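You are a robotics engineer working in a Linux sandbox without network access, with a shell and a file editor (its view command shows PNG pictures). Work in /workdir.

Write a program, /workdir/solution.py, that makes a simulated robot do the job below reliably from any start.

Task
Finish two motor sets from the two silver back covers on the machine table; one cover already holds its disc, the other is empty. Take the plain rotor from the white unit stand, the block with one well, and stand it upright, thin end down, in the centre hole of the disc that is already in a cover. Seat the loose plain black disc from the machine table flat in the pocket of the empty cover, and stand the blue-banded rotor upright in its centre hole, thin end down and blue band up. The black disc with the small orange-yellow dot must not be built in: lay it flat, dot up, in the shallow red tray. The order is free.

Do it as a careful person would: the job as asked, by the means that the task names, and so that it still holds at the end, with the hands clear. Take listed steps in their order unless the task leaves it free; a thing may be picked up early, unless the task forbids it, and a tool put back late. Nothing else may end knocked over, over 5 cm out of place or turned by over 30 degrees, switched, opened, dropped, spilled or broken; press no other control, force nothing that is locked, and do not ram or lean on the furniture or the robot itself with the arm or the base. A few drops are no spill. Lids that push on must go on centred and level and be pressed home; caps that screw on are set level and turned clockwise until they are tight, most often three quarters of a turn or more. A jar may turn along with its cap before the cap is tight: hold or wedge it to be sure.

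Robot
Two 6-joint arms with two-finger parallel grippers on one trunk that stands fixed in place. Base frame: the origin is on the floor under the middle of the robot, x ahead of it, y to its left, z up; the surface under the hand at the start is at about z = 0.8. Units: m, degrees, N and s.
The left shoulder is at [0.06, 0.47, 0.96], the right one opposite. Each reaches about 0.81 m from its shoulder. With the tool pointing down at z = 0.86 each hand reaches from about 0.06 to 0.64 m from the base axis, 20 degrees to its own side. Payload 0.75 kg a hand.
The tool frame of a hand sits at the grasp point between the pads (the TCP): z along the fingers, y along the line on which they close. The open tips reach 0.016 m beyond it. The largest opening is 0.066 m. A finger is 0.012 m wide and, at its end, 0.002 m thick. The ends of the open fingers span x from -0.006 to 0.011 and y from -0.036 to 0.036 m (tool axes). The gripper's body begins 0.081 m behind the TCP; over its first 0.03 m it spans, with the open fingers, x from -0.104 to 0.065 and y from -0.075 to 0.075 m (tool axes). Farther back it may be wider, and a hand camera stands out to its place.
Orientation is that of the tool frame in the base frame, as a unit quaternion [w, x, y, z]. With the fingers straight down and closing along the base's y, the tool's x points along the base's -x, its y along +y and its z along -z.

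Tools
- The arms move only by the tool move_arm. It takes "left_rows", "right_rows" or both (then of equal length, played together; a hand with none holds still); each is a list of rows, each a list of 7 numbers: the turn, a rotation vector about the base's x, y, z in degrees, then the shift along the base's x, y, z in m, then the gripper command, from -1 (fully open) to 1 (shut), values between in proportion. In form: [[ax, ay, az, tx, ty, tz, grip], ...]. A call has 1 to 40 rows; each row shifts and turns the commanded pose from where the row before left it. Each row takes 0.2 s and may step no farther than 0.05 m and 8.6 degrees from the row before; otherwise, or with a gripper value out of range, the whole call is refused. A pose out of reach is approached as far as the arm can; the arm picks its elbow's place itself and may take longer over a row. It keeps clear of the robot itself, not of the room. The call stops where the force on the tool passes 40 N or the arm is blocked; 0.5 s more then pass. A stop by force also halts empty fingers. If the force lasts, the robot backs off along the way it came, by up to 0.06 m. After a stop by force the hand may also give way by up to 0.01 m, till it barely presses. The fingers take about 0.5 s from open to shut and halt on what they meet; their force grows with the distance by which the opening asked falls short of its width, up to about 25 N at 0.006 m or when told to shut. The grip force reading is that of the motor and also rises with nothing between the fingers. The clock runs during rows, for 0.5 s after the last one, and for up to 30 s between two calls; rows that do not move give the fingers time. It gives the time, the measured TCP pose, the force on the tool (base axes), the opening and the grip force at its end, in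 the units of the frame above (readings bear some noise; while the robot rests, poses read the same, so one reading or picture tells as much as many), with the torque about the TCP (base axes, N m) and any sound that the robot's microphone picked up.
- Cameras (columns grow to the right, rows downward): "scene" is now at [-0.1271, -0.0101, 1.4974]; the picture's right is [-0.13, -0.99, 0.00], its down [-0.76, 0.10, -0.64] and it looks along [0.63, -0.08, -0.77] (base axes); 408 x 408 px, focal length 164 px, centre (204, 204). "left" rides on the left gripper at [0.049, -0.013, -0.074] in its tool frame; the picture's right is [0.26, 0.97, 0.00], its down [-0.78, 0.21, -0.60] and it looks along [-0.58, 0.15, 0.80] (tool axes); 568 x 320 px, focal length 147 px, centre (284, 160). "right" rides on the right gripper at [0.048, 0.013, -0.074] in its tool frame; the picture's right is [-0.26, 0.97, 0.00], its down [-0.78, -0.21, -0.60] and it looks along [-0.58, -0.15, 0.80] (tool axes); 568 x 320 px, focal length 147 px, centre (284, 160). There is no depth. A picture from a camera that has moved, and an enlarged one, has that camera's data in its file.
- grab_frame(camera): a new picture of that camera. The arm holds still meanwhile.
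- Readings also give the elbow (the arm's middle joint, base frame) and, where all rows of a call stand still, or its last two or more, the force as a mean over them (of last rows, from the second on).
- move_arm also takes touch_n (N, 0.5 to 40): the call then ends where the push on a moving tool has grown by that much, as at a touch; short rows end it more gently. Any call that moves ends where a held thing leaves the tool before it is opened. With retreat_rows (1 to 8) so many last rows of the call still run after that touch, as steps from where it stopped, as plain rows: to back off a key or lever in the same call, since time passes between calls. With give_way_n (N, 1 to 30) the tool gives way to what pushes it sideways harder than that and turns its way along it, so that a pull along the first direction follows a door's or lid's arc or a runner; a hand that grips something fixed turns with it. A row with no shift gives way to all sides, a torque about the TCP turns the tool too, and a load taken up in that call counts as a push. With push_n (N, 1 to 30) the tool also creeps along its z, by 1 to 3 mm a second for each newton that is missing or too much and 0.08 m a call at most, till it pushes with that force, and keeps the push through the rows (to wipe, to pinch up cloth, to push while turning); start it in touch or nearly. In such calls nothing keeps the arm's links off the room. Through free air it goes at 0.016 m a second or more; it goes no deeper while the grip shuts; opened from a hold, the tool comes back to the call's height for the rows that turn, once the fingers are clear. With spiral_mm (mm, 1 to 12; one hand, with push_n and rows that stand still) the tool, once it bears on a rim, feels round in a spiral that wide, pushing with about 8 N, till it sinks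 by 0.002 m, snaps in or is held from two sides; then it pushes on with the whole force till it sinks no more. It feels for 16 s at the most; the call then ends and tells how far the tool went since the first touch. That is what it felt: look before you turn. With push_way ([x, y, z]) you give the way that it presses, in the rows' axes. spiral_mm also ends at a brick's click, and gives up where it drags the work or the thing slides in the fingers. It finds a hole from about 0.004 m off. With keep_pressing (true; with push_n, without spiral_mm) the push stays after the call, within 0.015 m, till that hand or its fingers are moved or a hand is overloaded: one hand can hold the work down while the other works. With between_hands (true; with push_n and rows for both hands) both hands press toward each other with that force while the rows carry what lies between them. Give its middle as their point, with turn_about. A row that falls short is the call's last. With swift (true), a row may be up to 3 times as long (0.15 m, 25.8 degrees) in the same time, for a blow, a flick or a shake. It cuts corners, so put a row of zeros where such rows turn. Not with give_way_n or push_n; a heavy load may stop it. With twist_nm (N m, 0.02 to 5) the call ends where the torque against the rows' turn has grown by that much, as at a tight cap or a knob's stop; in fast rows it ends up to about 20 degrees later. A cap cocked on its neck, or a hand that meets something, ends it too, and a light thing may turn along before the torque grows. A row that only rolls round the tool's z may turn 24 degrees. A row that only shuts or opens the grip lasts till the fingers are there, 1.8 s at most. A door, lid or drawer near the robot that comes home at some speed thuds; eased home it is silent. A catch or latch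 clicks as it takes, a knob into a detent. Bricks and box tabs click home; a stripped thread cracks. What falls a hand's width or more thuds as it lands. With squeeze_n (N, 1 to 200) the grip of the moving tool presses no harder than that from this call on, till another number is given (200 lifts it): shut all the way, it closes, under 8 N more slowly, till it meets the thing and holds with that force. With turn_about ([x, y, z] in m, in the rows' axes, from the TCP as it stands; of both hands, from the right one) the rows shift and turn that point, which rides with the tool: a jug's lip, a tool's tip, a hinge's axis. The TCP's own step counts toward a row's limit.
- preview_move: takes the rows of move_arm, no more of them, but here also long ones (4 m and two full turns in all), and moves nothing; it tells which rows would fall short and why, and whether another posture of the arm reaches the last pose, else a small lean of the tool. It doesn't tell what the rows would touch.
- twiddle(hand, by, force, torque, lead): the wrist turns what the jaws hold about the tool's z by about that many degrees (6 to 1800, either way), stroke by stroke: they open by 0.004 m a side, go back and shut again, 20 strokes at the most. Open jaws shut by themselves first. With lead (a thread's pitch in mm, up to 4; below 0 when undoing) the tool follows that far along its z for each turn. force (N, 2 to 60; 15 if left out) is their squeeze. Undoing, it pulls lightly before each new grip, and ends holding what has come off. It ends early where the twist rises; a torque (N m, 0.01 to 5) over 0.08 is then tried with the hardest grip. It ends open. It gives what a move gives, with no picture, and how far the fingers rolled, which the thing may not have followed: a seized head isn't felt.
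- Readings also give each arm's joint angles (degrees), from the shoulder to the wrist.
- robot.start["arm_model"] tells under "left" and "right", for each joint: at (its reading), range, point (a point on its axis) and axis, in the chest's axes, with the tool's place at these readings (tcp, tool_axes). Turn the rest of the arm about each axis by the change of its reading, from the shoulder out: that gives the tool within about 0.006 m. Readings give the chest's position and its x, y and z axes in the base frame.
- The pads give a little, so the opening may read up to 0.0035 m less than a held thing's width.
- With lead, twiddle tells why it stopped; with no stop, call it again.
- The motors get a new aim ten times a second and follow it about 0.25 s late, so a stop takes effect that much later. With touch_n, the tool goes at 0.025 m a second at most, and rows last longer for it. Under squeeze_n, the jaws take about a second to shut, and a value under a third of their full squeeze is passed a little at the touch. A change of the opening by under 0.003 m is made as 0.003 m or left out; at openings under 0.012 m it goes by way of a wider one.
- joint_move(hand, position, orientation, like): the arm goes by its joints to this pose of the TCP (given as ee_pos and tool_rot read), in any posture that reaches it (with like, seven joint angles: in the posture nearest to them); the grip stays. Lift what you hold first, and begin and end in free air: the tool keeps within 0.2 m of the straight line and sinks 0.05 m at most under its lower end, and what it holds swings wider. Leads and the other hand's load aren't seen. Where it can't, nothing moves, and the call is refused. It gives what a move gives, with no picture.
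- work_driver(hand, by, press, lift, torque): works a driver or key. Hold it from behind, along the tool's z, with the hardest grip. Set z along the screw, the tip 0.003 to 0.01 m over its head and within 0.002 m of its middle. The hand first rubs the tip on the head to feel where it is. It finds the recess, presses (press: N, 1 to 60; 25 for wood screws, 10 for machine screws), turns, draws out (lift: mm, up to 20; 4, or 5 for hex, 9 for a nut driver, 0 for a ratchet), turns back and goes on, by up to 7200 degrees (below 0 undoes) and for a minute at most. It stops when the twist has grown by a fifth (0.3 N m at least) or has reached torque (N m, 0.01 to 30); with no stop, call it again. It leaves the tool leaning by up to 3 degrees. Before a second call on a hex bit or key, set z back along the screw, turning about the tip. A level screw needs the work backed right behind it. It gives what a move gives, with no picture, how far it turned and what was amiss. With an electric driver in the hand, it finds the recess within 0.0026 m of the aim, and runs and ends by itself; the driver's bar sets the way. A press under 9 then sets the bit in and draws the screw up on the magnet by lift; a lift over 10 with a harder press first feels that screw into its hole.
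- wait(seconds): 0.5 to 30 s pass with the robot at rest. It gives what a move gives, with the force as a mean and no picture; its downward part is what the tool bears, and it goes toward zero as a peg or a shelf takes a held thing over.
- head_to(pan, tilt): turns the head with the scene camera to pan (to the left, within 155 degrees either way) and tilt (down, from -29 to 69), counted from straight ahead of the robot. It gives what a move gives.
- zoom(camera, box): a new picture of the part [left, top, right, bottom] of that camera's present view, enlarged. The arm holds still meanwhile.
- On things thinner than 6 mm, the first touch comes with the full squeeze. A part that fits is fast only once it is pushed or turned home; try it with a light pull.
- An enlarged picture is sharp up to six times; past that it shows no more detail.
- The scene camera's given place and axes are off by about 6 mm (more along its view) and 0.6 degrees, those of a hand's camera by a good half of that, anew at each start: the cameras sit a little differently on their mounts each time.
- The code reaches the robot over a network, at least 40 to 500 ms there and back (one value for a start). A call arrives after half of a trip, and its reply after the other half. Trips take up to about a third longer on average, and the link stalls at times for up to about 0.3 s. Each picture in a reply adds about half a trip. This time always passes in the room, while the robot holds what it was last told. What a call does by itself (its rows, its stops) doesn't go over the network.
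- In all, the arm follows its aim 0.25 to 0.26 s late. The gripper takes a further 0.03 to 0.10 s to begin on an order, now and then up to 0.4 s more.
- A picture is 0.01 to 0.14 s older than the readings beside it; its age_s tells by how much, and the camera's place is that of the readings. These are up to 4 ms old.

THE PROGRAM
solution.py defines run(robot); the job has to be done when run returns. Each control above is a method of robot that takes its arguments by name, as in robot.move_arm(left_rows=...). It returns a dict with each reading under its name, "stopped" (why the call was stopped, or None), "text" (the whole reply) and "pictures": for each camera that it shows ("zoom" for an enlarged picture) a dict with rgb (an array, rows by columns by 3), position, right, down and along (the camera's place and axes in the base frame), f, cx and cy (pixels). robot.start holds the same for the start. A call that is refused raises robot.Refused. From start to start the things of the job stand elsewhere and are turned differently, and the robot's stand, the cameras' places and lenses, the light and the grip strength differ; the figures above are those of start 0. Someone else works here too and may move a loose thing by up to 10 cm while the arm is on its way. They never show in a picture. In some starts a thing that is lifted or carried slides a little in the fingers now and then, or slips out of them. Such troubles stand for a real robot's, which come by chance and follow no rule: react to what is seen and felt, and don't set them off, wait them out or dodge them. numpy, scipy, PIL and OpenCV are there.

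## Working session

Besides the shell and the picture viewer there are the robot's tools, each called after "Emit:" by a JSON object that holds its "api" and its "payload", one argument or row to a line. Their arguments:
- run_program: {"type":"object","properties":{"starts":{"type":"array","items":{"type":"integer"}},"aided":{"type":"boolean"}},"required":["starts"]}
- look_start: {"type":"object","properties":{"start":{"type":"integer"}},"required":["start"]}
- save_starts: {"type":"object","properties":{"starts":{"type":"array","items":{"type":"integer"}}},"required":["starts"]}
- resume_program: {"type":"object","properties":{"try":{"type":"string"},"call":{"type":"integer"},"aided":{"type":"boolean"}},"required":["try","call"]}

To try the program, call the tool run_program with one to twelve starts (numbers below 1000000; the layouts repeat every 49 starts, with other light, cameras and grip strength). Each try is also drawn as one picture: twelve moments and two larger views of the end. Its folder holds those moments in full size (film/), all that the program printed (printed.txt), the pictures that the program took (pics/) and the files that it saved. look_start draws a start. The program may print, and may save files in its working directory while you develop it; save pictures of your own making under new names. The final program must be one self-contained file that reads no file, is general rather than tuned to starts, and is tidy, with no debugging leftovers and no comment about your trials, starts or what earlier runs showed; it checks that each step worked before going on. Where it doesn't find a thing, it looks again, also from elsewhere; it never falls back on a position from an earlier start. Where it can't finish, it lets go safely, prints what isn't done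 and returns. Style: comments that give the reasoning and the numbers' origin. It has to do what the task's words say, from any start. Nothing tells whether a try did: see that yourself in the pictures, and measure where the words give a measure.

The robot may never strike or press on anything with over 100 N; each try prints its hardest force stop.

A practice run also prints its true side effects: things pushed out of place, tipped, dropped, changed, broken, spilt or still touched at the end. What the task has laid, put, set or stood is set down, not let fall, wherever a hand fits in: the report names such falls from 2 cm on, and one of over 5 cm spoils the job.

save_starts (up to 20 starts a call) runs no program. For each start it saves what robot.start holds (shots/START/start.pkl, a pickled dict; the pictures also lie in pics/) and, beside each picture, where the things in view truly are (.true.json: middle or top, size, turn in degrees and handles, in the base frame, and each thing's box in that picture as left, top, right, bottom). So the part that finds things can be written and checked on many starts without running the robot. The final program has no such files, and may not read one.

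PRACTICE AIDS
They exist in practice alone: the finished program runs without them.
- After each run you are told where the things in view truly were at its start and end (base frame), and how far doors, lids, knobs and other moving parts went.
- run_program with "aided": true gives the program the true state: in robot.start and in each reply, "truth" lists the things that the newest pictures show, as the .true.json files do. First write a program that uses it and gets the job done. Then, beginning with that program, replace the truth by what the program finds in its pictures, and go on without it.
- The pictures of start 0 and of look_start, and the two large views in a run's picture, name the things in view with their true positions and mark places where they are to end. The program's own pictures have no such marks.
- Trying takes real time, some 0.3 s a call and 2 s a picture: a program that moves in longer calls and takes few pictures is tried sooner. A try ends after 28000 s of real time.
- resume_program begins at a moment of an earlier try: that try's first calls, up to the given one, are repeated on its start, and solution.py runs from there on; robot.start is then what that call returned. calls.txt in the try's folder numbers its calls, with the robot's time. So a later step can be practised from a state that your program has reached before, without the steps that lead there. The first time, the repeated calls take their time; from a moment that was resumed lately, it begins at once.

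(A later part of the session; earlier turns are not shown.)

View /tmp/ends.png

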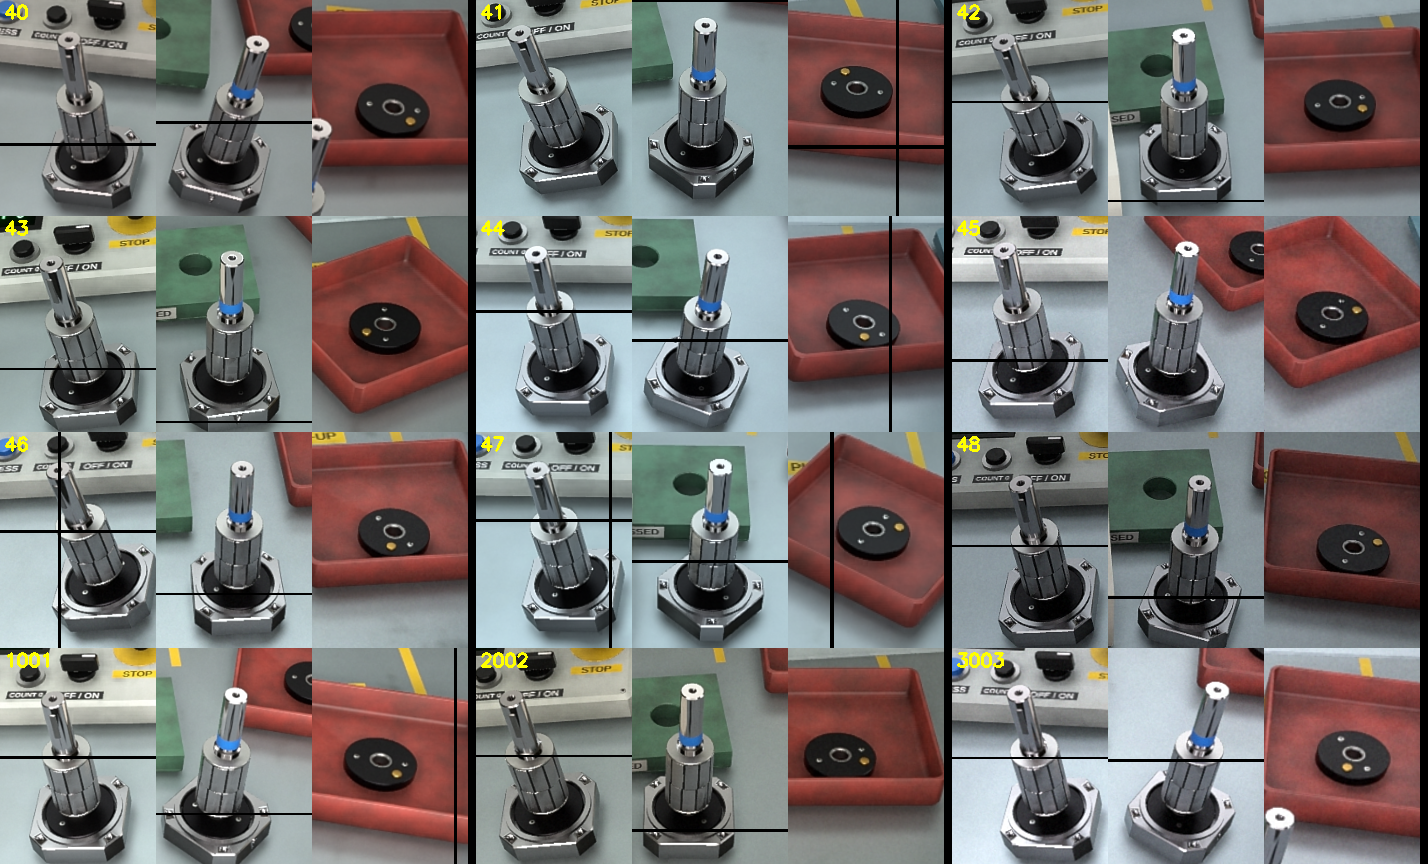

